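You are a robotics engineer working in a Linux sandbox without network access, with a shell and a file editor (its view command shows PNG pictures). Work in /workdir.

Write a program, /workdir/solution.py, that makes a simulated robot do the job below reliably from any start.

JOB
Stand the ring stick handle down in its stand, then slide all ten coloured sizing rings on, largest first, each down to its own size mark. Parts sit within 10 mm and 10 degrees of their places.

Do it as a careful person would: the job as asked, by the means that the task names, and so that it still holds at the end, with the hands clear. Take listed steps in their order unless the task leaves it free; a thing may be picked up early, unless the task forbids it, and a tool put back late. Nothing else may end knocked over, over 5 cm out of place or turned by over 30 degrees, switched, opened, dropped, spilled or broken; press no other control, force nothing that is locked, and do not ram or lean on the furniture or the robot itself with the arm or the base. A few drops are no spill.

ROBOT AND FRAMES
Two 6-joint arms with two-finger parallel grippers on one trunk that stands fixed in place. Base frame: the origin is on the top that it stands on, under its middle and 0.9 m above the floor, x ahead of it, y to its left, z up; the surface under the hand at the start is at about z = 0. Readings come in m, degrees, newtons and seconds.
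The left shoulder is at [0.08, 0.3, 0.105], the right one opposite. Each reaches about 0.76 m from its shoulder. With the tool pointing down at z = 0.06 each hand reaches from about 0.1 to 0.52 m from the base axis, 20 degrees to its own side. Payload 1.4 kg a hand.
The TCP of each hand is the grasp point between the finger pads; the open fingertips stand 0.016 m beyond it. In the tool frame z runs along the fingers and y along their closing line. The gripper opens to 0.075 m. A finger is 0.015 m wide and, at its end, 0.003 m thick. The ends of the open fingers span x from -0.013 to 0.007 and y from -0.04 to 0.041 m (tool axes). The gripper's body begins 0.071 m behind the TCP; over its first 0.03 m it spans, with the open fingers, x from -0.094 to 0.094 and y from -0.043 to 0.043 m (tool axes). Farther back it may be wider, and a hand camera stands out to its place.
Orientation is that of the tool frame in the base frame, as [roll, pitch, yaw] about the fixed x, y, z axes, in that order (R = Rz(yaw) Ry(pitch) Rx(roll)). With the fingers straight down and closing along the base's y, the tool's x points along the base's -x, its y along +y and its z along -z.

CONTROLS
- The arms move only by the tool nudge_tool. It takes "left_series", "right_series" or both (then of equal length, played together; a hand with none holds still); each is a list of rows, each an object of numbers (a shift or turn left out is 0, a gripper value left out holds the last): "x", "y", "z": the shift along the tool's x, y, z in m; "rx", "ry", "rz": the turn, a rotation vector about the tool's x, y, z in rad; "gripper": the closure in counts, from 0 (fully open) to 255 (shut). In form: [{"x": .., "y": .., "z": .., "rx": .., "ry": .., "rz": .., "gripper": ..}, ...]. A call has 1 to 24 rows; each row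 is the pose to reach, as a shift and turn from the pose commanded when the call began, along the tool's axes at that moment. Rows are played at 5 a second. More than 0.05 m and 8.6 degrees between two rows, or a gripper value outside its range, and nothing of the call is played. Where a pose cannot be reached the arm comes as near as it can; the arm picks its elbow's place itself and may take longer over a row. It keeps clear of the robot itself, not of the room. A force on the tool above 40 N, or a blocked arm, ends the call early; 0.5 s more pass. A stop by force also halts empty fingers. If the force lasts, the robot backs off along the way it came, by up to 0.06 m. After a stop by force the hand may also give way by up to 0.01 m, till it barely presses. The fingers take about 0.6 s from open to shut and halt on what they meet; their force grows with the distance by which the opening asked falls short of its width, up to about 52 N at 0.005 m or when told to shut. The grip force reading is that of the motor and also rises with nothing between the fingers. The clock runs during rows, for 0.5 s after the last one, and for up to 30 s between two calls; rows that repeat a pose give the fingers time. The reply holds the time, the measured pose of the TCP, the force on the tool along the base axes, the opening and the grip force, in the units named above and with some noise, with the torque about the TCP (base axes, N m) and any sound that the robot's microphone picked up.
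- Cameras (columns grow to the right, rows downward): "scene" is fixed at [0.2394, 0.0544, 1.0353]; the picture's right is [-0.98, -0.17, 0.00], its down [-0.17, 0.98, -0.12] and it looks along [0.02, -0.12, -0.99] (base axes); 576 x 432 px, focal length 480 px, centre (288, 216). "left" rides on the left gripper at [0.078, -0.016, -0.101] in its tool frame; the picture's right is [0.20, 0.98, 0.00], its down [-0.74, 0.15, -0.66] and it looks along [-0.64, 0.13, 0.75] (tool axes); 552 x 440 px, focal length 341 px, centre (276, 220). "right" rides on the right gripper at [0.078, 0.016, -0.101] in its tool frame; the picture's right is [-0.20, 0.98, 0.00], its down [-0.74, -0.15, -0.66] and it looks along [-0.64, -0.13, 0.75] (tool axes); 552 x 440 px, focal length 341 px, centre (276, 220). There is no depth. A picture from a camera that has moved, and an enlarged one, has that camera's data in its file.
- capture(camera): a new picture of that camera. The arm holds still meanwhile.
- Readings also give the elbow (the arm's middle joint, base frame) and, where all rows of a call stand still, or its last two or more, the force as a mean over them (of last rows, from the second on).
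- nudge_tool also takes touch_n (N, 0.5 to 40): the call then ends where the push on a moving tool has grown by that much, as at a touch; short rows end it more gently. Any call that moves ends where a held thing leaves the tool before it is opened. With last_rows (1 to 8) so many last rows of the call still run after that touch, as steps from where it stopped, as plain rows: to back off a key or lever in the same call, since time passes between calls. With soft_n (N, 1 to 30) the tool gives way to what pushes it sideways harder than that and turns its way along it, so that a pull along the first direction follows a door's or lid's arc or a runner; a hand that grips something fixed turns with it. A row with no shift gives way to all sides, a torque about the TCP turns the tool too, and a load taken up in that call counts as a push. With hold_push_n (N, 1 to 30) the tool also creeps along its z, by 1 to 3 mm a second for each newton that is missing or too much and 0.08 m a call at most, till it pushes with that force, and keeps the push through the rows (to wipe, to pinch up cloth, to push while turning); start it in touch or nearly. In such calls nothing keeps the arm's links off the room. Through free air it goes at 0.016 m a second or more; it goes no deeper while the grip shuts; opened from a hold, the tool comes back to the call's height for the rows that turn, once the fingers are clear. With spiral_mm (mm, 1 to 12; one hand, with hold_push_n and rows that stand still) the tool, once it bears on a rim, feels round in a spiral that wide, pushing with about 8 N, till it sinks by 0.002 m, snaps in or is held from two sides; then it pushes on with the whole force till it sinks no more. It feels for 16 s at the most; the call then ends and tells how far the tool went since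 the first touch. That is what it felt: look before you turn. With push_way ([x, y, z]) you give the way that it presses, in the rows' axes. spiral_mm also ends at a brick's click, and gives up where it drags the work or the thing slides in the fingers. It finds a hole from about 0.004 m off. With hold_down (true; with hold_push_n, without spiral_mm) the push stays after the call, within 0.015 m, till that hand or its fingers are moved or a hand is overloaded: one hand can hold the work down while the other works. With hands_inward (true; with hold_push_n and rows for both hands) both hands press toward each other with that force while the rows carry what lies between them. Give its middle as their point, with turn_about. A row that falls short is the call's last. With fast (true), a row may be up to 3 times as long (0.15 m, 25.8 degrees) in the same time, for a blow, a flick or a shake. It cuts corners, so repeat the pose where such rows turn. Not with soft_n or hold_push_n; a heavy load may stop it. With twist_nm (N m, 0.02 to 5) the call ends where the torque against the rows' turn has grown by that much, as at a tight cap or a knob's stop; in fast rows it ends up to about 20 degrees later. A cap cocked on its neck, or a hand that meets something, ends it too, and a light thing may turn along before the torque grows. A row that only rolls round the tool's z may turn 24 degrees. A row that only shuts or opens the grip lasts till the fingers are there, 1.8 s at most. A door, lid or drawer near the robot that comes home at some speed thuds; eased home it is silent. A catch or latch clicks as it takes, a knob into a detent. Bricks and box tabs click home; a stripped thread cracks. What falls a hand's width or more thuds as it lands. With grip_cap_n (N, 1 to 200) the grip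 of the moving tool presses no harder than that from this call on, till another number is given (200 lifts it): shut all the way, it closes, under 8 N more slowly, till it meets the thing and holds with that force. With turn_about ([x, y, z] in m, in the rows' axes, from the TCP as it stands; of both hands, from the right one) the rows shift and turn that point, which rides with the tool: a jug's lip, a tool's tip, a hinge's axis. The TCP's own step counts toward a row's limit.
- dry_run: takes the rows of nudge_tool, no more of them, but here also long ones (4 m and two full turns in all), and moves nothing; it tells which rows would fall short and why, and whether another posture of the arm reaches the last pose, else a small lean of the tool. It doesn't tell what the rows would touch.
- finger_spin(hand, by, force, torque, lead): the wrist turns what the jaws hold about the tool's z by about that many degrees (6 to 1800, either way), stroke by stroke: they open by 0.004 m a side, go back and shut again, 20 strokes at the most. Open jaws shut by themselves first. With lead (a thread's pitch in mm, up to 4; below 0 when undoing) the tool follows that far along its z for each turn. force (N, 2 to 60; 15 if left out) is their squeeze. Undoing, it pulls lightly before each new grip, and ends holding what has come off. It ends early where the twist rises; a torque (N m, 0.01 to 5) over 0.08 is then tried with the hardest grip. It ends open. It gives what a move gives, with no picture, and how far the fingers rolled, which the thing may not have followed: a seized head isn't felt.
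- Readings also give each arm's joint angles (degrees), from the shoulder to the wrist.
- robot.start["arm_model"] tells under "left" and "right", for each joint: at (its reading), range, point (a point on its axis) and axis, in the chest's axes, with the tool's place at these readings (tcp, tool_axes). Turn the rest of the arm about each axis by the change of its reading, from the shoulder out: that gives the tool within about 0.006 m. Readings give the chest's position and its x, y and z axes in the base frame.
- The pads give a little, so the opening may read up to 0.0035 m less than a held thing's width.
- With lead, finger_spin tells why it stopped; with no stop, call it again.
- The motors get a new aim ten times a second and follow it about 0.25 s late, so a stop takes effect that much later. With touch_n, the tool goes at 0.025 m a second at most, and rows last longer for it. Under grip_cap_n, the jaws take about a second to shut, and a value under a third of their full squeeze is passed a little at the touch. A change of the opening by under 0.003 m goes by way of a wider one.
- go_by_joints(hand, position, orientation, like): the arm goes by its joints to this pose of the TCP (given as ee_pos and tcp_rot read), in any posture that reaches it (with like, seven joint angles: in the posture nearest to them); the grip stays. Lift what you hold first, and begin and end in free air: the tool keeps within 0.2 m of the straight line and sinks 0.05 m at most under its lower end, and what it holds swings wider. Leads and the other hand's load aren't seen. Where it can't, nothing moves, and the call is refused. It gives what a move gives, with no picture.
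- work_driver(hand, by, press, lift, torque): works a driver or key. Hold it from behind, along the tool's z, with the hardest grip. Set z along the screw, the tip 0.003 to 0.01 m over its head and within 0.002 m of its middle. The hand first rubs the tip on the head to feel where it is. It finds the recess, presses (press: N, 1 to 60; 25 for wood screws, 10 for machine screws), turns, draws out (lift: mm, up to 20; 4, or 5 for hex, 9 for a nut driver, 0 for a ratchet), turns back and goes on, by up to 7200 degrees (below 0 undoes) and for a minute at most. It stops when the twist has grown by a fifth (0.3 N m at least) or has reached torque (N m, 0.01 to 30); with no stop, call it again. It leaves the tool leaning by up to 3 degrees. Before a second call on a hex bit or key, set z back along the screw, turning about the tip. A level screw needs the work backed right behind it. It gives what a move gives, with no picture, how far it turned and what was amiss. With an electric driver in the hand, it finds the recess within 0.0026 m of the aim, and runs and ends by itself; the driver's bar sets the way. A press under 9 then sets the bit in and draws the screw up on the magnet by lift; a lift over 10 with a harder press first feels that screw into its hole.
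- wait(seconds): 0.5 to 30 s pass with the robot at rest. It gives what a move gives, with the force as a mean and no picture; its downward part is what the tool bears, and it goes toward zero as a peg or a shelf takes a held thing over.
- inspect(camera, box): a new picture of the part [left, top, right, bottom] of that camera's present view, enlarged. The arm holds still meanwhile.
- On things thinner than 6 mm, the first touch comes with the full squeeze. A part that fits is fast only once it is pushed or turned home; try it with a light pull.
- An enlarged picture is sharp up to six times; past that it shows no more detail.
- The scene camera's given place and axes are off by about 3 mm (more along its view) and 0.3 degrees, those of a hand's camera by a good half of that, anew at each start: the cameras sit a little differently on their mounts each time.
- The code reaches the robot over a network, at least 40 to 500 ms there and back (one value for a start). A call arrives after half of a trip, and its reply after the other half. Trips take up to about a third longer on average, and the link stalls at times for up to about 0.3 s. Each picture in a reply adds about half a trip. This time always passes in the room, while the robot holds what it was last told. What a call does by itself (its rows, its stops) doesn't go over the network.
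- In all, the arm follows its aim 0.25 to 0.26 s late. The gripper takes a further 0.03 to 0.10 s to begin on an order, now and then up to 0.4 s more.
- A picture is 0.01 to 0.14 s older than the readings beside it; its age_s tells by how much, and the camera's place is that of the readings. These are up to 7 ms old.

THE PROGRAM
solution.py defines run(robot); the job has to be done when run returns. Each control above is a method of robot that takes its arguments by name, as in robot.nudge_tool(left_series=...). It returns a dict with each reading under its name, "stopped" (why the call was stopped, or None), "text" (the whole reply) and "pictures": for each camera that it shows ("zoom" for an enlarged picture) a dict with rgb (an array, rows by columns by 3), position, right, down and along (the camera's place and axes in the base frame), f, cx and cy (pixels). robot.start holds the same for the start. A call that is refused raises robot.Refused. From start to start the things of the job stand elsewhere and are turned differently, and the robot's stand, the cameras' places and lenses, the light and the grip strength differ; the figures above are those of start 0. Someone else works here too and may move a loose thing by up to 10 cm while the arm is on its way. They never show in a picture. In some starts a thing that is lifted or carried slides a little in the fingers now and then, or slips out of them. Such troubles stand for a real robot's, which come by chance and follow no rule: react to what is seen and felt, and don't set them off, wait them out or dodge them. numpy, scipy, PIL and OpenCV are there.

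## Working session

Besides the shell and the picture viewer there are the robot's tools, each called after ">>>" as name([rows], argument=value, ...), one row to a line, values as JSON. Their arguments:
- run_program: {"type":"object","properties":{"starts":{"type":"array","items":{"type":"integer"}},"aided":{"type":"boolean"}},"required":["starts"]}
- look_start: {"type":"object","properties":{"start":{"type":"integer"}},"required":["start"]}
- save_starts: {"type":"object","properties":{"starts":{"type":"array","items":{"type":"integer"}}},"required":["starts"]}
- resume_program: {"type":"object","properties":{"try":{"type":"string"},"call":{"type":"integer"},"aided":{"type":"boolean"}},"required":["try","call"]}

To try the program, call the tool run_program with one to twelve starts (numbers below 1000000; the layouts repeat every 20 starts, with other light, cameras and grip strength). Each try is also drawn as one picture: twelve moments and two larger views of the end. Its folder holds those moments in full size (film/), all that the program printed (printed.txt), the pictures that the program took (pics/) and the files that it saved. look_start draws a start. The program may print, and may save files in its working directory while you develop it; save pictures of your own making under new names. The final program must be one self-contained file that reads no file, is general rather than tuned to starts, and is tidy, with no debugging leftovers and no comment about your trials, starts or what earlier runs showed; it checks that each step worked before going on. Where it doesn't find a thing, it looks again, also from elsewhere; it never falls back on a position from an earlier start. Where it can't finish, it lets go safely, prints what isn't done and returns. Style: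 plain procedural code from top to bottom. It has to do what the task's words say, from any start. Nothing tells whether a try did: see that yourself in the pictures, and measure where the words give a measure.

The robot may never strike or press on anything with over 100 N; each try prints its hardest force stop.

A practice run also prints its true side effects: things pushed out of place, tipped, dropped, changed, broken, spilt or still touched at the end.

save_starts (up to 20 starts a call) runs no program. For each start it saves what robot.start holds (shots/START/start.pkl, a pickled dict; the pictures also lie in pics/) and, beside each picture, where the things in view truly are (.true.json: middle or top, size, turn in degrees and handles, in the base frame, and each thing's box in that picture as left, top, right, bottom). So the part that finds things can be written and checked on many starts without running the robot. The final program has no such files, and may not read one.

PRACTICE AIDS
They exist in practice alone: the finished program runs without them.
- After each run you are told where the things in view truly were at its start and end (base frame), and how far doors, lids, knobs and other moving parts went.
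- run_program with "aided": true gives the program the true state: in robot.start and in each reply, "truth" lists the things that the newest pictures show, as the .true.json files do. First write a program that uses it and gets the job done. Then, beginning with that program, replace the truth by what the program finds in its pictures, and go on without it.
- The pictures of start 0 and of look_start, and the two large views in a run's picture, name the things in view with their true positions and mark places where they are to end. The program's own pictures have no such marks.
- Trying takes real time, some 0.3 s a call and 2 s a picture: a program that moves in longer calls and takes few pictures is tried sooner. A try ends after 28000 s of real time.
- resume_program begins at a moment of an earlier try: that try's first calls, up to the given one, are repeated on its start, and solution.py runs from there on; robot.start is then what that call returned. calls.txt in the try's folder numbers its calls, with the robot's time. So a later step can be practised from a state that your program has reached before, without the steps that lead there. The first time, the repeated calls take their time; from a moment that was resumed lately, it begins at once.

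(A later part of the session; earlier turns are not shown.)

```bash
cd /workdir; ls; ls runs | tail -5; wc -l src/*.py; cat src/p1_base.py
```

```text
build.sh
cal.pkl
cal0.py
cal1.py
cal2.py
cal3.py
cal4.py
cal5.py
dbg.py
dev.py
e1.py
e2.py
e3.py
e4.py
e5.py
e6.py
e7.py
ed.py
kin.py
kin0.py
lib.py
lib_old.py
mont.py
o1
o2
off.py
pics
runs
shots
solution.py
src
start0
t.py
vis0.py
011_start3
011_start5
012_start0
012_start5
013_start0
  222 src/p1_base.py
  340 src/p2_vision.py
  194 src/p3_motion.py
  207 src/p4_look.py
  152 src/p5_stick.py
 1115 total
"""Stand the ring stick in its stand and slide the ten sizing rings on, largest first."""
import sys  # DEBUG
import warnings
from copy import copy
from types import SimpleNamespace

import cv2
import numpy as np
from scipy.ndimage import map_coordinates
from scipy.optimize import least_squares
from scipy.spatial.transform import Rotation

UP = np.array([0.0, 0.0, 1.0])

# The colour key on the size boards: ring colour -> ring size, largest first.
SIZES = {"blue": 13, "orange": 12, "green": 11, "pink": 10, "black": 9,
         "red": 8, "white": 7, "purple": 6, "yellow": 5, "teal": 4}
# Hue, spread of hue, and the saturations over which a pixel comes to count as that colour.
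HUES = {"blue": (226, 16, 0.2, 0.45), "orange": (22, 8, 0.58, 0.72), "green": (118, 28, 0.2, 0.4),
        "pink": (345, 17, 0.15, 0.3), "red": (2, 10, 0.5, 0.68), "purple": (276, 22, 0.2, 0.45),
        "yellow": (48, 6, 0.6, 0.74), "teal": (176, 18, 0.25, 0.45)}
WOOD = np.array([1.0, 0.83, 0.495])
RING_HALF = 0.004
RING_WALL = 0.00193
BOARD_TOP = 0.006
BOARD_LABELS = (("black", "blue", "purple", "green", "teal"), ("white", "orange", "yellow", "red", "pink"))
STICK_LENGTH = 0.29
STICK_WEIGHT = 3.5
STICK_BALANCE = 0.178
COLLAR = 0.22
HANDLE_RADIUS = 0.0125
HOLE_RADIUS = 0.014
STAND_TOP = 0.06
STAND_RADIUS = 0.045
BENCH = (0.09, 0.7, -0.8, 0.8)


# ---------------------------------------------------------------- geometry

def unit(v):
    return v / np.linalg.norm(v, axis=-1, keepdims=True)


def ramp(x, low, high):
    return np.clip((x - low) / (high - low), 0, 1)


def rot(axis, degrees):
    c, s = np.cos(np.radians(degrees)), np.sin(np.radians(degrees))
    if axis == "x":
        return np.array([[1, 0, 0], [0, c, -s], [0, s, c]])
    if axis == "y":
        return np.array([[c, 0, s], [0, 1, 0], [-s, 0, c]])
    return np.array([[c, -s, 0], [s, c, 0], [0, 0, 1]])


def turn(vector):
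    return cv2.Rodrigues(np.asarray(vector, float))[0]


def angle_between(a, b):
    return np.degrees(np.arccos(np.clip(unit(a) @ unit(b), -1, 1)))


def across(axis):
    """Two unit vectors at right angles to the axis and to each other."""
    first = unit(np.cross(axis, np.eye(3)[np.argmin(abs(axis))]))
    return first, np.cross(axis, first)


def circle(axis, count=48):
    first, second = across(axis)
    angles = np.linspace(0, 2 * np.pi, count, endpoint=False)[:, None]
    return np.cos(angles) * first + np.sin(angles) * second


def inner_radius(name):
    return (11.63 + 0.8128 * SIZES[name]) / 2000


def outer_radius(name):
    return inner_radius(name) + RING_WALL


def stick_radius(from_tip):
    return np.minimum(0.0057 + 0.03 * from_tip, HANDLE_RADIUS)


def mark_depth(name):
    """Distance from the stick's tip to this ring's size mark."""
    return (inner_radius(name) - 0.0057) / 0.03


def gap_to_segment(points, start, end):
    share = np.clip((points - start) @ (end - start) / ((end - start) @ (end - start)), 0, 1)
    return np.linalg.norm(points - start - share[..., None] * (end - start), axis=-1)


# ---------------------------------------------------------------- the arms

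DOWN = np.diag([-1.0, 1.0, -1.0])
LIMITS = np.array([[-148, 173], [-88, 118], [16, 175], [-88, 88], [10, 170], [-118, 118]], float)
UPPER_ARM = 0.264
FOREARM = np.array([0.245, 0.0, 0.06])
WRIST_LINK = 0.074
WRIST = np.array([-0.044, 0.0, -0.1663])
# For each joint in degrees: how far it trails its command, its play, and for each N m the give
# of its motor, which the readings show, and of its gear, which they don't.
FRICTION = np.array([0.4, 0.85, 1.05, 0.85, 0.85, 0.85])
PLAY = np.array([0.1, 0.0, 0.0, 0.0, 0.0, 0.0])
SOFTNESS = np.array([0.72, 0.72, 0.72, 5.7, 5.7, 5.7])
FLEX = np.array([0.0, 0.05, 0.15, 0.24, 1.2, 0.5])
SHOULDER, ELBOW = 1, 2
PARKED = np.array([-85.0, -25, 95, 80, 90, 0])
HOME = np.array([0.0, 25, 75, 80, 90, 0])
OPENING = 0.075
PAD_CORNER = np.array([0.0065, 0.0, 0.016])
# Balls that cover the gripper's body: x, y and z in the tool frame, and the radius.
BODY_BALLS = np.array([[x, y, -0.074, 0.025] for x in (-0.078, -0.044, -0.01) for y in (-0.026, 0.026)])
FINGER_BALLS = np.array([[0, 0.003, 0.008, 0.008], [-0.007, 0.006, -0.01, 0.014], [-0.014, 0.01, -0.035, 0.021],
                         [-0.045, 0.01, -0.05, 0.016]])


def make_arm(hand, side):
    along = unit(np.array([-0.6428, 0.1333 * side, 0.7544]))
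    right = unit(np.cross(along, UP))
    return SimpleNamespace(hand=hand, side=side, root=np.array([0.06, 0.3 * side, 0.105]),
                           base=np.eye(3), offsets=np.zeros(6), flex=FLEX, slack=np.zeros(6),
                           lead=np.array([-FRICTION, FRICTION]), weight=0.0,
                           mount=np.array([0.0778, -0.0161 * side, -0.1012]),
                           lens=np.column_stack([right, np.cross(along, right), along]),
                           reading=np.zeros(6), command=np.zeros(6), width=OPENING, load=np.zeros((0, 4)))


def links(arm, q):
    """Shoulder, elbow, both wrist points, the TCP and the tool's axes for six joint angles."""
    axes = arm.base @ rot("z", -arm.side * q[0])
    shoulder = arm.root + 0.02 * axes[:, 0]
    axes = axes @ rot("y", q[1])
    elbow = shoulder + UPPER_ARM * axes[:, 2]
    axes = axes @ rot("y", q[2] - 90)
    knuckle = elbow + axes @ FOREARM
    axes = axes @ rot("y", q[3] - 90)
    wrist = knuckle - WRIST_LINK * axes[:, 2]
    axes = axes @ rot("x", arm.side * (q[4] - 90)) @ rot("z", arm.side * q[5]) @ DOWN
    return shoulder, elbow, knuckle, wrist, wrist - axes @ WRIST, axes


def forward(arm, q):
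    return links(arm, q)[4:]


def inverse(arm, tcp, axes):
    """Joint angles for a pose of the tool with the elbow up, or None where it is too far."""
    wrist = (tcp + axes @ WRIST - arm.root) @ arm.base
    yaw = np.degrees(np.arctan2(wrist[1], wrist[0]))
    m = rot("z", -yaw) @ arm.base.T @ axes @ DOWN
    pitch = np.arctan2(m[0, 2], m[2, 2])
    swing = -np.degrees(np.arcsin(np.clip(m[1, 2], -1, 1)))
    roll = np.degrees(np.arctan2(m[1, 0], m[1, 1]))
    out = np.hypot(wrist[0], wrist[1]) - 0.02 + WRIST_LINK * np.sin(pitch)
    rise = wrist[2] + WRIST_LINK * np.cos(pitch)
    fore = np.hypot(FOREARM[0], FOREARM[2])
    cosine = (out ** 2 + rise ** 2 - UPPER_ARM ** 2 - fore ** 2) / (2 * UPPER_ARM * fore)
    if abs(cosine) > 1:
        return None
    bend = np.arccos(cosine)
    shoulder = np.degrees(np.arctan2(out, rise) - np.arctan2(fore * np.sin(bend), UPPER_ARM + fore * cosine))
    elbow = np.degrees(bend + np.arctan2(FOREARM[2], FOREARM[0]))
    return np.array([-arm.side * yaw, shoulder, elbow, np.degrees(pitch) + 180 - shoulder - elbow,
                     90 + arm.side * swing, arm.side * roll])


def joint_margin(q):
    return -99.0 if q is None else min((q - LIMITS[:, 0]).min(), (LIMITS[:, 1] - q).min())


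def leaning(heading, tilt):
    """Tool axes with the fingers swung forward from straight down; they close level."""
    return rot("z", heading) @ rot("y", -tilt) @ DOWN


def bearing_from(arm, point):
    d = point - arm.root
    return np.degrees(np.arctan2(d[1], d[0]))


def weight_torque(arm, q, own=1.0):
    """About how hard the weight of the arm and of what it holds turns each joint, in N m."""
    shoulder, elbow, knuckle, wrist, tcp, axes = links(arm, q)
    pitch = arm.base @ rot("z", -arm.side * q[0])[:, 1]
    swing = arm.side * axes @ DOWN @ rot("z", -arm.side * q[5])[:, 0]
    hinges = np.array([UP, pitch, pitch, pitch, swing, -arm.side * axes[:, 2]])
    middles = np.array([(shoulder + elbow) / 2, (elbow + knuckle) / 2, wrist, wrist + 0.06 * axes[:, 2], tcp])
    borne = np.triu(np.ones((5, 5)))[[0, 0, 1, 2, 3, 3]] * [11.8 * own, 8.8 * own, 8.0 * own, 5.9 * own, arm.weight]
    moments = borne @ middles - borne.sum(1)[:, None] * [shoulder, shoulder, elbow, knuckle, wrist, wrist]
    return moments[:, 0] * hinges[:, 1] - moments[:, 1] * hinges[:, 0]


def angles(arm):
    """Where the joints truly stand, going by the motors' readings and the arm's calibration."""
    q = arm.reading + arm.offsets + arm.slack
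    return q + arm.flex * weight_torque(arm, q)


def camera_pose(arm, q):
    tcp, axes = forward(arm, q)
    right, down, along = (axes @ arm.lens).T
    return {"position": tcp + axes @ arm.mount, "right": right, "down": down, "along": along}


def arm_balls(arm, q):
    """Centres and radii of balls that cover an arm from its elbow on, and what it holds."""
    _, elbow, knuckle, wrist, tcp, axes = links(arm, q)
    crook = elbow + rot("z", -arm.side * q[0]) @ rot("y", q[1] + q[2] - 90) @ [0.06, 0, 0.06]
    finger = FINGER_BALLS + [0, arm.width / 2, 0, 0]
    camera = [[0.089, -0.018 * arm.side, -0.111, 0.018], [0.045, -0.01 * arm.side, -0.115, 0.02]]
    tool = np.vstack([BODY_BALLS, finger, finger * [1, -1, 1, 1], camera, arm.load])
    limbs = np.vstack([elbow, np.linspace(crook, knuckle, 5), wrist, wrist + 0.045 * axes[:, 2]])
    return np.vstack([tcp + tool[:, :3] @ axes.T, limbs]), np.concatenate([tool[:, 3], [0.048] * len(limbs)])
```

```bash
cd /workdir; cat src/p2_vision.py
```

```text
# ---------------------------------------------------------------- pictures

def project(pic, points):
    """Column and row, as array indices, at which points show in a picture."""
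    d = np.asarray(points) - pic["position"]
    depth = np.maximum(d @ pic["along"], 1e-3)
    return np.stack([pic["cx"] + pic["f"] * (d @ pic["right"]) / depth,
                     pic["cy"] + pic["f"] * (d @ pic["down"]) / depth], -1) - 0.5


def ray(pic, pixel):
    pixel = np.asarray(pixel, float) + 0.5
    return unit(pic["along"] * pic["f"] + (pixel[..., :1] - pic["cx"]) * pic["right"]
                + (pixel[..., 1:] - pic["cy"]) * pic["down"])


def at_height(pic, point, z):
    """The point at height z that shows in the same pixel as the given one."""
    d = point - pic["position"]
    return pic["position"] + d * (z - pic["position"][2]) / d[2]


def on_plane(pic, pixel, point, normal):
    """Where the sight line of a pixel meets the plane through a point."""
    way = ray(pic, pixel)
    return pic["position"] + way * ((point - pic["position"]) @ normal) / (way @ normal)


def in_view(pic, points, border=0):
    pixels = project(pic, points)
    return ((pixels >= border) & (pixels <= np.array(pic["rgb"].shape[1::-1]) - 1 - border)).all(-1)


def to_hsv(rgb):
    return np.moveaxis(cv2.cvtColor(rgb, cv2.COLOR_RGB2HSV), -1, 0)


def wood_colour(rgb):
    """Median colour of the bench top in a picture, or None where little of it shows."""
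    small = np.ascontiguousarray(rgb[::4, ::4], np.float32) / 255
    hue, sat, value = to_hsv(small)
    wood = (hue > 27) & (hue < 55) & (sat > 0.3) & (sat < 0.65) & (value > 0.45) & (value < 0.93)
    return np.median(small[wood], 0) if wood.mean() > 0.05 else None


def balanced(pic, gain):
    return dict(pic, rgb=pic["rgb"].astype(np.float32) * (np.asarray(gain, np.float32) / 255))


def likeness(hsv, name):
    """How much each pixel looks like the named colour, from 0 to 1."""
    hue, sat, value = hsv
    if name == "white":
        return ramp(sat, 0.33, 0.18) * ramp(value, 0.55, 0.75)
    if name == "black":
        return ramp(value, 0.4, 0.22) * ramp(sat * value, 0.16, 0.08)
    middle, spread, pale, full = HUES[name]
    off = np.square(((hue - middle + 180) % 360 - 180) / spread)
    like = np.exp(-0.5 * np.minimum(off * off, 30)) * ramp(sat, pale, full) * ramp(value, 0.06, 0.16)
    return like * ramp(sat, 0.72, 0.58) if name == "pink" else like


def top_view(pic, box, z, step):
    """The picture laid out on the plane at height z; rows run along x and columns along y."""
    x, y = np.meshgrid(np.arange(box[0], box[1], step), np.arange(box[2], box[3], step), indexing="ij")
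    pixels = project(pic, np.dstack([x, y, np.full_like(x, z)])).astype(np.float32)
    seen = cv2.remap(np.ones(pic["rgb"].shape[:2], np.uint8), pixels, None, cv2.INTER_NEAREST) > 0
    return cv2.remap(pic["rgb"], pixels, None, cv2.INTER_LINEAR, borderMode=cv2.BORDER_REPLICATE), seen


def box_around(point, half):
    return point[0] - half, point[0] + half, point[1] - half, point[1] + half


def peak(score):
    """Row and column of the highest score, to a part of a pixel, and that score."""
    row, column = np.unravel_index(np.argmax(score[1:-1, 1:-1]), score[1:-1, 1:-1].shape)
    near = score[row:row + 3, column:column + 3]
    shift = [np.clip(0.5 * (a - c) / min(a - 2 * b + c, -1e-9), -0.5, 0.5) for a, b, c in (near[:, 1], near[1])]
    return np.array([row + 1, column + 1]) + shift, float(near[1, 1])


def edge_directions(rgb):
    """Direction of the edge at each pixel as a doubled angle, nearly free of its contrast."""
    rgb = cv2.GaussianBlur(rgb, (0, 0), 0.6)
    down, right = cv2.Scharr(rgb, -1, 0, 1) / 32, cv2.Scharr(rgb, -1, 1, 0) / 32
    dd, rr, dr = (np.einsum("ijk,ijk->ij", a, b) for a, b in ((down, down), (right, right), (down, right)))
    total = dd + rr + 0.035 ** 2
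    return (dd - rr) / total, 2 * dr / total


def band(low, high):
    """A ring-shaped kernel between two radii in pixels, and the bearing of each of its pixels."""
    reach = int(high) + 2
    rows, columns = np.mgrid[-reach:reach + 1, -reach:reach + 1]
    radius = np.hypot(rows, columns)
    weight = ramp(radius, low - 0.5, low + 0.5) * ramp(radius, high + 0.5, high - 0.5)
    return weight / weight.sum(), np.arctan2(columns, rows)


def roundness(edges, low, high):
    weight, bearing = band(low, high)
    return (cv2.filter2D(edges[0], -1, weight * np.cos(2 * bearing))
            + cv2.filter2D(edges[1], -1, weight * np.sin(2 * bearing)))


def polar(image, centre, radii, count=64):
    """The image sampled round a centre: one row for each bearing, one column for each radius."""
    bearings = np.linspace(0, 2 * np.pi, count, endpoint=False)[:, None]
    places = [centre[0] + radii * np.cos(bearings), centre[1] + radii * np.sin(bearings)]
    return map_coordinates(image, places, order=1, mode="nearest"), bearings


def ring_evidence(edges, like, centre, low, high):
    """Near 1 where an edge runs all the way round the centre and the band has the colour."""
    radii = np.arange(low - 1.5, high + 2, 0.5)
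    (first, bearings), (second, _) = polar(edges[0], centre, radii), polar(edges[1], centre, radii)
    strength = np.hypot(first, second) + 1e-6
    aligned = np.maximum(first * np.cos(2 * bearings) + second * np.sin(2 * bearings), 0) / strength
    closed = np.sort(strength * aligned ** 4, axis=1)[:, -4:].mean()
    on = np.sort(polar(like, centre, radii)[0], axis=1)[:, -3:].mean()
    inside = polar(like, centre, np.arange(2, low - 4))[0].mean()
    outside = polar(like, centre, np.arange(high + 5, high + 9))[0].mean()
    return closed ** 2 * ramp(on - 0.75 * max(inside, outside), 0, 0.7) ** 0.5


def find_rings(pic, box, names, step=0.0006):
    """The best place and its score for each named ring lying in the box, seen from above."""
    rgb, seen = top_view(pic, box, 2 * RING_HALF, step)
    edges, hsv = edge_directions(rgb), to_hsv(rgb)
    candidates = []
    for name in names:
        low, high = inner_radius(name) / step, outer_radius(name) / step
        like = likeness(hsv, name)
        colour = np.sqrt(np.maximum(cv2.filter2D(like, -1, band(low, high + 1)[0]), 0))
        rough = np.maximum(roundness(edges, low - 1, high + 1), 0) ** 2 * colour * seen
        for _ in range(12):
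            place = peak(rough)[0]
            cv2.circle(rough, (int(place[1]), int(place[0])), int(high), 0, -1)
            point = np.array([box[0] + place[0] * step, box[2] + place[1] * step, 2 * RING_HALF])
            on_bench = ramp((polar(hsv[2], place, np.array([0.026 / step]))[0] > 0.33).mean(), 0.35, 0.6)
            candidates.append((ring_evidence(edges, like, place, low, high) * on_bench, name, point))
    # Shadows and highlights make any ring a little black or white, so those two choose last.
    found = {}
    for score, name, point in sorted(candidates, key=lambda c: -c[0] * (1 if c[1] in HUES else 0.6)):
        if name not in found and all(np.linalg.norm(point - other) > 0.012 for other, _ in found.values()):
            found[name] = point, score
    return found


def find_stand(pic, box):
    """The middle of the stand's mouth and a score."""
    step = 0.002
    rgb, seen = top_view(pic, box, 0.005, step)
    slate = ramp(rgb[..., 2] / (rgb[..., 0] + 0.01), 0.9, 1.1) * ramp(rgb.max(2), 0.6, 0.45) * seen
    radius = STAND_RADIUS / step
    place, score = peak(cv2.filter2D(slate, -1, band(0.5 * radius, radius - 1)[0])
                        - cv2.filter2D(slate, -1, band(radius + 1, radius + 5)[0]))
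    foot = np.array([box[0] + place[0] * step, box[2] + place[1] * step])
    step, box = 0.0005, box_around(foot, 0.04)
    edges = edge_directions(2 * top_view(pic, box, STAND_TOP, step)[0])
    mouth = roundness(edges, 0.013 / step, 0.015 / step) + 0.5 * roundness(edges, 0.019 / step, 0.021 / step)
    place, sharp = peak(mouth[60:-60, 60:-60])
    return np.array([*(np.array(box[::2]) + (place + 60) * step), STAND_TOP]), min(score, sharp)


def strip(pic, tip, axis, along, aside):
    """The picture sampled along a stick's axis (rows) and across it as the camera sees it (columns)."""
    sideways = unit(np.cross(axis, tip - pic["position"]))
    points = tip + along[:, None, None] * axis + aside[..., None] * sideways
    pixels = project(pic, points).astype(np.float32)
    return cv2.remap(pic["rgb"], pixels, None, cv2.INTER_LINEAR, borderMode=cv2.BORDER_REPLICATE), sideways


def refine_lying_stick(pic, tip, axis):
    """Fit the stick's two long edges and its black collar; the axis runs from tip to handle."""
    along, aside = np.arange(0.03, 0.27, 0.002), np.arange(-0.03, 0.0301, 0.0005)
    rgb, sideways = strip(pic, tip, axis, along, aside)
    rgb = cv2.blur(rgb, (1, 3))
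    edge = np.minimum(np.linalg.norm(np.gradient(rgb, axis=1), axis=2), 0.06) / 0.06
    edge *= ramp(to_hsv(rgb)[1], 0.25, 0.45)
    shifts = np.arange(-0.012, 0.0121, 0.0004)
    share = along / STICK_LENGTH
    middle = shifts[:, None, None] * (1 - share) + shifts[None, :, None] * share
    rows = np.broadcast_to(np.arange(len(along)), middle.shape)
    fit = sum(map_coordinates(edge, [rows, (middle + s * stick_radius(along) + 0.03) / 0.0005], order=1).mean(2)
              for s in (-1, 1)) / 2
    place, straight = peak(fit)
    first, last = shifts[0] + place * 0.0004
    ends = [at_height(pic, end + shift * sideways, end[2])
            for end, shift in ((tip, first), (tip + STICK_LENGTH * axis, last))]
    tip, axis = ends[0], unit(ends[1] - ends[0])
    along = np.arange(COLLAR - 0.04, COLLAR + 0.04, 0.0005)
    value = strip(pic, tip + 0.011 * UP, axis, along, np.arange(-0.005, 0.0051, 0.001))[0].mean((1, 2))
    value = np.convolve(value, np.ones(5) / 5, "same")
    dip = np.minimum(value[:-24], value[24:]) - value[12:-12]
    return tip + (along[12 + np.argmax(dip)] - COLLAR) * axis, axis, straight * ramp(dip.max(), 0.05, 0.3)


def find_lying_stick(pic, box):
    """Tip, axis and score of the stick where it lies on the bench."""
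    step = 0.002
    rgb, seen = top_view(pic, box, 0.015, step)
    _, sat, value = to_hsv(cv2.blur(rgb, (3, 3)))
    steel = ramp(sat, 0.45, 0.25) * ramp(value, 0.35, 0.5) * seen
    rows, columns = np.mgrid[-76:77, -76:77] * step
    rough = []
    for heading in np.radians(np.arange(0, 180, 3)):
        along = rows * np.cos(heading) + columns * np.sin(heading)
        aside = columns * np.cos(heading) - rows * np.sin(heading)
        lanes = [(abs(along) < 0.145) & (abs(aside - offset) < 0.004) for offset in (0, -0.018, 0.018)]
        on, left, right = (cv2.filter2D(steel, -1, lane / lane.sum(), borderType=cv2.BORDER_CONSTANT)
                           for lane in lanes)
        place, score = peak(on - np.maximum(left, right))
        rough.append((score, heading, np.array(box[::2]) + place * step))
    fits = []
    for score, heading, middle in sorted(rough, key=lambda r: -r[0])[:3]:
        for way in (-1, 1):
            axis = unit(np.array([way * np.cos(heading), way * np.sin(heading), 0.029]))
            tip, axis, fine = refine_lying_stick(pic, np.array([*middle, 0.01]) - axis * STICK_LENGTH / 2, axis)
            fits.append((tip, axis, fine * ramp(score, 0.1, 0.5)))
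    return max(fits, key=lambda fit: fit[2])


def find_boards(pic):
    """Middle and long axis of each size board, and the middles of its labels."""
    step = 0.002
    hsv = to_hsv(top_view(pic, BENCH, BOARD_TOP, step)[0])
    grey = cv2.filter2D(ramp(hsv[1], 0.25, 0.15) * ramp(hsv[2], 0.25, 0.35), -1, band(11, 16)[0])
    boards = []
    for labels in BOARD_LABELS:
        spots = {}
        for index, name in enumerate(labels[1:], 1):
            place = peak(cv2.filter2D(likeness(hsv, name), -1, band(0, 9)[0]) * ramp(grey, 0.1, 0.35))[0]
            spots[index] = np.array([*(np.array(BENCH[::2]) + place * step), BOARD_TOP])
        pairs = [(a, b) for a in spots for b in spots
                 if a < b and abs(np.linalg.norm(spots[a] - spots[b]) - 0.05 * (b - a)) < 0.008]
        if len(pairs) >= 2:
            axis = unit(sum(spots[b] - spots[a] for a, b in pairs))
            third = np.mean([spots[i] - 0.05 * (i - 2) * axis for pair in pairs for i in pair], 0)
            boards.append(SimpleNamespace(middle=third + 0.0235 * np.cross(UP, axis), axis=axis,
                                          labels=[third + 0.05 * (i - 2) * axis for i in range(5)]))
    return boards


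def beyond_boards(boards, point):
    """How far a point lies outside the nearest board; below zero it is over one."""
    gaps = [1.0]
    for board in boards:
        d = point - board.middle
        over = np.array([abs(d @ board.axis) - 0.132, abs(d @ np.cross(UP, board.axis)) - 0.038])
        gaps.append(over.max() if over.max() < 0 else np.linalg.norm(np.maximum(over, 0)))
    return min(gaps)


def resting_place(pic, boards, top):
    """Middle of a ring seen from above, which lies on the bench, on a board or across its edge."""
    raised = ramp(beyond_boards(boards, top), 0.011, 0.001) * BOARD_TOP
    return at_height(pic, top, 2 * RING_HALF + raised) - RING_HALF * UP


def ring_outline(pic, name, centre, axis):
    """A ring's outer outline and the near rim of its bore, as pixels."""
    round_ = circle(axis)
    heights = np.array([-1, -0.85, -0.5, 0, 0.5, 0.85, 1]) * RING_HALF
    radii = outer_radius(name) - np.array([1.1, 0.55, 0.16, 0, 0.16, 0.55, 1.1]) / 1000
    skin = centre + heights[:, None, None] * axis + radii[:, None, None] * round_
    near = np.sign((pic["position"] - centre) @ axis) * RING_HALF
    outline = cv2.convexHull(project(pic, skin.reshape(-1, 3)).astype(np.float32))[:, 0]
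    return outline, project(pic, centre + near * axis + (inner_radius(name) + 0.0002) * round_)


def match_ring(pic, name, centre, reach, axis=UP):
    """The pixel within reach of the expected one where the ring's painted shape fits best, and a score."""
    expected = project(pic, centre)
    outline, bore = ring_outline(pic, name, centre, axis)
    half = int(1.2 * abs(outline - expected).max() + 2)
    left, top = np.maximum(expected - reach - half, 0).astype(int)
    right, bottom = np.maximum(expected + reach + half + 2, 0).astype(int)
    crop = pic["rgb"][top:bottom, left:right]
    if min(crop.shape[:2]) < 2 * half + 4:
        return expected, 0.0
    mask = np.zeros((8 * half + 4,) * 2, np.uint8)
    for shape, value in ((outline, 255), (bore, 0)):
        cv2.fillConvexPoly(mask, np.int32(((shape - expected + half + 0.5) * 4 - 0.5) * 16), value, 8, 4)
    mask = cv2.resize(mask, None, fx=0.25, fy=0.25, interpolation=cv2.INTER_AREA).astype(np.float32) / 255
    like = likeness(to_hsv(np.ascontiguousarray(crop)), name).astype(np.float32)
    scores = cv2.matchTemplate(like, mask / mask.sum() - (1 - mask) / (1 - mask).sum(), cv2.TM_CCORR)
    place, score = peak(scores)
    return place[::-1] + (left + half, top + half), score if score >= scores.max() else 0.0


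def match_label(pic, patch, point, reach):
    """The pixel at which a label, cut from the view from above, shows in this picture, and a score."""
    step = 0.001
    box = box_around(point, len(patch) * step / 2 + reach)
    rgb, seen = top_view(pic, box, BOARD_TOP, step)
    scores = cv2.matchTemplate(rgb, patch, cv2.TM_CCOEFF_NORMED)
    whole = cv2.matchTemplate(seen.astype(np.float32), np.ones(patch.shape[:2], np.float32), cv2.TM_CCORR)
    place, score = peak(scores)
    if whole[tuple(np.round(place).astype(int))] < 0.9 * patch[..., 0].size or score < scores.max():
        score = 0.0
    return project(pic, point + [*(place * step - reach), 0]), score


def near_arc(pic, centre, axis, radius, reach):
    """A function that gives the shades some way outside a circle's near side, for each shift of the circle."""
    round_ = circle(axis, 96)
    toward = unit(np.cross(axis, np.cross(pic["position"] - centre, axis)))
    round_ = round_[round_ @ toward > 0.2]
    pixels = project(pic, centre + radius * round_)
    tangents = unit(project(pic, centre + radius * (round_ + 0.01 * np.cross(axis, round_))) - pixels)
    normals = tangents[:, ::-1] * [1, -1]
    normals *= np.sign(np.sum(normals * (pixels - project(pic, centre))))
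    scale = pic["f"] / ((centre - pic["position"]) @ pic["along"])
    shade = np.log(cv2.GaussianBlur(pic["rgb"].mean(2), (0, 0), 0.8) + 0.03)
    size = (2 * int(reach * scale) + 1,) * 2
    return lambda outside: np.array([cv2.getRectSubPix(shade, size, tuple(pixel))
                                     for pixel in pixels + outside * scale * normals])


def best_shift(pic, centre, scores):
    place, score = peak(scores)
    return project(pic, centre) + place[::-1] - len(scores) // 2, score


def match_rim(pic, centre, axis, radius, reach, bright_inside):
    """The pixel of the middle of a round edge, and a score."""
    shades = near_arc(pic, centre, axis, radius, reach)
    steps = [np.tanh(1.5 * (shades(-way) - shades(way))) for way in (0.0003, 0.001, 0.0025)]
    return best_shift(pic, centre, np.mean(steps, (0, 1)) * (1 if bright_inside else -1))


def match_collar(pic, centre, axis, reach):
    """The pixel of the middle of the stick's black collar, and a score."""
    shades = near_arc(pic, centre, axis, HANDLE_RADIUS, reach)
    dips = [np.tanh(1.5 * (np.minimum(shades(-way), shades(way)) - shades(0))) for way in (0.0012, 0.0025)]
    return best_shift(pic, centre, np.mean(dips, (0, 1)))
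```

```bash
cd /workdir; cat src/p3_motion.py
```

```text
# ---------------------------------------------------------------- moving

def take_readings(job, reply):
    for arm in job.arms:
        reading = np.array(reply[arm.hand + "_joint angles"], float)[[0, 1, 3, 4, 5, 6]]
        arm.slack = np.clip(arm.slack + arm.reading - reading, -PLAY, PLAY)
        arm.reading, arm.width = reading, reply[arm.hand + "_width"]


def anchor(job, arm):
    """Command the pose that the arm is in, so that the rows to come start from a known one."""
    arm.command = arm.reading
    tcp, axes = forward(make_arm(arm.hand, arm.side), arm.reading)
    with warnings.catch_warnings():
        warnings.simplefilter("ignore")
        orientation = Rotation.from_matrix(axes).as_euler("xyz", degrees=True)
    try:
        take_readings(job, job.robot.go_by_joints(hand=arm.hand, position=tcp.tolist(), orientation=orientation.tolist(),
                                                  like=np.insert(arm.reading, 2, 0).tolist()))
    except job.robot.Refused as refusal:
        print(f"The {arm.hand} arm goes on from its readings: {refusal}")


def play(job, arm, commands, pace=1.0):
    """Lead the motors through these angles; returns why the move was stopped, or None."""
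    poses = [forward(arm, arm.command)]
    for start, end in zip([arm.command, *commands], commands):
        for count in range(1, 400):
            steps = [forward(arm, q) for q in np.linspace(start, end, count + 1)]
            if all(np.linalg.norm(a[0] - b[0]) < 0.045 * pace
                   and np.trace(a[1].T @ b[1]) > 1 + 2 * np.cos(0.14 * pace) for a, b in zip(steps, steps[1:])):
                break
        poses += steps[1:]
    arm.command = commands[-1]
    for part in np.array_split(np.arange(1, len(poses)), (len(poses) + 22) // 24):
        origin, frame = poses[part[0] - 1]
        rows = [[*(tcp - origin) @ frame, *Rotation.from_matrix(frame.T @ axes).as_rotvec()]
                for tcp, axes in poses[part[0]:part[-1] + 1]]
        series = [dict(zip(("x", "y", "z", "rx", "ry", "rz"), map(float, row))) for row in rows]
        reply = job.robot.nudge_tool(**{arm.hand + "_series": series})
        take_readings(job, reply)
        if reply["stopped"]:
            anchor(job, arm)
            return reply["stopped"]
    return None


def command_for(arm, q):
    return q - arm.offsets - arm.flex * weight_torque(arm, q) - SOFTNESS * weight_torque(arm, q, own=0.0)


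def follow(job, arm, path, pace=1.0, free=True):
    """Take the joints along a path, leading each by as much as its friction holds it back.

    A move through free air also shows how well that lead fits. Returns whether the move ran to its end.
    """
    start = angles(arm)
    stretch = [start, *path][-2] - path[-1]
    easing = [path[-1] + stretch * left / abs(stretch).max() for left in (6, 3.5, 2, 1, 0.4)
              if left < 0.8 * abs(stretch).max()]
    commands, last, way = [], start, np.zeros(6)
    for q in [*path[:-1], *easing, path[-1]]:
        moving = abs(q - last) > 0.08
        way, last = np.where(moving, np.sign(q - last), way), np.where(moving, q, last)
        commands.append(command_for(arm, q) + way * PLAY + np.sum(arm.lead * [1 - way, 1 + way], 0) / 2)
    at_rest = command_for(arm, path[-1]) + arm.lead.mean(0)
    if play(job, arm, commands + [commands[-1]] * 3 + [at_rest], pace):
        return False
    if free:
        stuck = abs(angles(arm) - start) < 0.05
        arm.lead = arm.lead + np.array([way < 0, way > 0]) * (0.5 * (path[-1] - angles(arm)) + 0.1 * way * stuck)
        arm.lead = np.clip(arm.lead, [-2.2 * FRICTION, 0.3 * FRICTION], [-0.3 * FRICTION, 2.2 * FRICTION])
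    return True


def relax(job, arm):
    """Stop pressing on what the tool touches."""
    play(job, arm, [arm.reading] * 2)


def set_fingers(job, arm, width, force=200):
    row = {"gripper": float(np.clip(255 * (1 - width / OPENING), 0, 255))}
    take_readings(job, job.robot.nudge_tool(**{arm.hand + "_series": [row] * 4}, grip_cap_n=force))


def straight(arm, q, tcp, axes, step=0.01):
    """Joint angles along the straight line from a posture to a pose, or None where it leaves the arm's reach."""
    start, first = forward(arm, q)
    swing = Rotation.from_matrix(axes @ first.T).as_rotvec()
    count = int(max(np.linalg.norm(tcp - start), 0.15 * np.linalg.norm(swing)) / step) + 1
    path = [inverse(arm, start + share * (tcp - start), turn(share * swing) @ first)
            for share in np.linspace(0, 1, count + 1)[1:]]
    return path if min(map(joint_margin, path)) > 0 else None


def tool_point(arm, q, point):
    tcp, axes = forward(arm, q)
    return tcp + axes @ point


def levers(arm, q, point):
    """How far a point of the tool moves for a degree of each joint; one column for each joint."""
    return 10 * np.column_stack([tool_point(arm, q + 0.1 * step, point) - tool_point(arm, q, point)
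                                 for step in np.eye(6)])


def swung(arm, q, point, height, joint):
    """The posture in which a point of the tool has come to a height by the turn of one joint alone."""
    q = q.copy()
    for _ in range(3):
        q[joint] += (height - tool_point(arm, q, point)[2]) / levers(arm, q, point)[2, joint]
    return q


def tap(job, arm, change):
    """Move joints by parts of a degree, with a push too short to let them run on."""
    at_rest = arm.reading - SOFTNESS * weight_torque(arm, angles(arm), own=0.0) + arm.lead.mean(0)
    push = np.sign(change) * (1.25 * FRICTION + 2.5 * np.minimum(abs(change), 0.7)) * (abs(change) > 0.05)
    play(job, arm, [at_rest, at_rest + push, at_rest])


def line_up(job, arm, point, target, joint, tolerance):
    """Trim the posture till a swing of one joint will land a point of the tool on the target.

    Joints with friction start and stop at odd moments, so only one of them makes the last stretch.
    Returns by how much the swing would have missed before.
    """
    misses, urge = [], 1.0
    for _ in range(10):
        landed = swung(arm, angles(arm), point, target[2], joint)
        miss = target - tool_point(arm, landed, point)
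        misses.append(np.linalg.norm(miss))
        if misses[-1] < tolerance:
            break
        far = misses[-1] > 0.003
        ease = np.array([1, 1, 1, 0.3, 0.3, 0.1] if far else [0.15, 0, 0, 1, 1, 0.7])
        ease[joint] = 30
        change = ease * (np.linalg.pinv(levers(arm, landed, point) * ease) @ miss)
        if far:
            follow(job, arm, [angles(arm) + change / max(abs(change).max() / 6, 1)])
        else:
            urge = urge * 1.5 if len(misses) > 1 and abs(misses[-1] - misses[-2]) < 0.0001 else 1.0
            tap(job, arm, urge * change * (np.arange(6) != joint))
    print('      line_up',np.round(np.array(misses)*1e3,1))  # DEBUG
    return misses[0]


def other_arm(job, arm):
    return job.arms[job.arms[0] is arm]


def clearance(job, arm, q, stick=True):
    """The arm's least distance from the tall things about it, and its least height over the bench."""
    centres, radii = arm_balls(arm, q)
    other = other_arm(job, arm)
    posts = [(np.zeros(3), UP, 0.045), (*links(other, other.reading)[:2], 0.06)]
    posts += [(each.root - 0.1 * UP, each.root, 0.055) for each in job.arms]
    if job.stand is not None:
        foot = job.stand - STAND_TOP * UP
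        posts += [(foot, foot + 0.045 * UP, 0.025), (foot - 0.03 * UP, foot - 0.02 * UP, 0.055)]
    if job.tip is not None and stick:
        posts.append((job.stand, job.tip - 0.01 * UP, 0.014))
    others, sizes = arm_balls(other, other.reading)
    gaps = [gap_to_segment(centres, start, end) - radius for start, end, radius in posts]
    gaps.append((np.linalg.norm(centres[:, None] - others, axis=2) - sizes).min(1) - 0.02)
    return (np.min(gaps, 0) - radii).min(), (centres[:, 2] - radii).min()


def route(job, arm, start, goal):
    """Postures that lead from one to another clear of everything, or None."""
    need = np.min([clearance(job, arm, start), clearance(job, arm, goal), (0.035, 0.055)], 0) - 0.004

    def free(a, b):
        between = np.linspace(a, b, int(abs(b - a).max() / 3) + 3)[1:-1]
        return all((clearance(job, arm, q) >= need).all() for q in job.chance.permutation(between))

    options = [[goal]]
    for tucked in ([-25, 110, 70], [-25, 95, 80], [-42, 112, 80], [-15, 55, 85]):
        first, last = (np.concatenate([end[:1], tucked, end[4:]]) for end in (start, goal))
        options += [[first, goal], [last, goal], [(first + last) / 2, goal], [first, last, goal]]
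    for spread in np.linspace(5, 40, 150):
        options.append([*(np.linspace(start, goal, 4)[1:3] + job.chance.normal(0, spread, 6)), goal])
    for path in sorted(options, key=lambda p: np.linalg.norm(np.diff([start, *p], axis=0), axis=1).sum()):
        if all(joint_margin(q) > 3 for q in path[:-1]) and all(free(a, b) for a, b in zip([start, *path], path)):
            return path
    return None


def travel(job, arm, goal, pace=1.0):
    """Take the arm to a posture through free air; returns whether it got there."""
    path = route(job, arm, angles(arm), goal)
    return path is not None and follow(job, arm, path, pace) and abs(angles(arm) - goal).max() < 5
```

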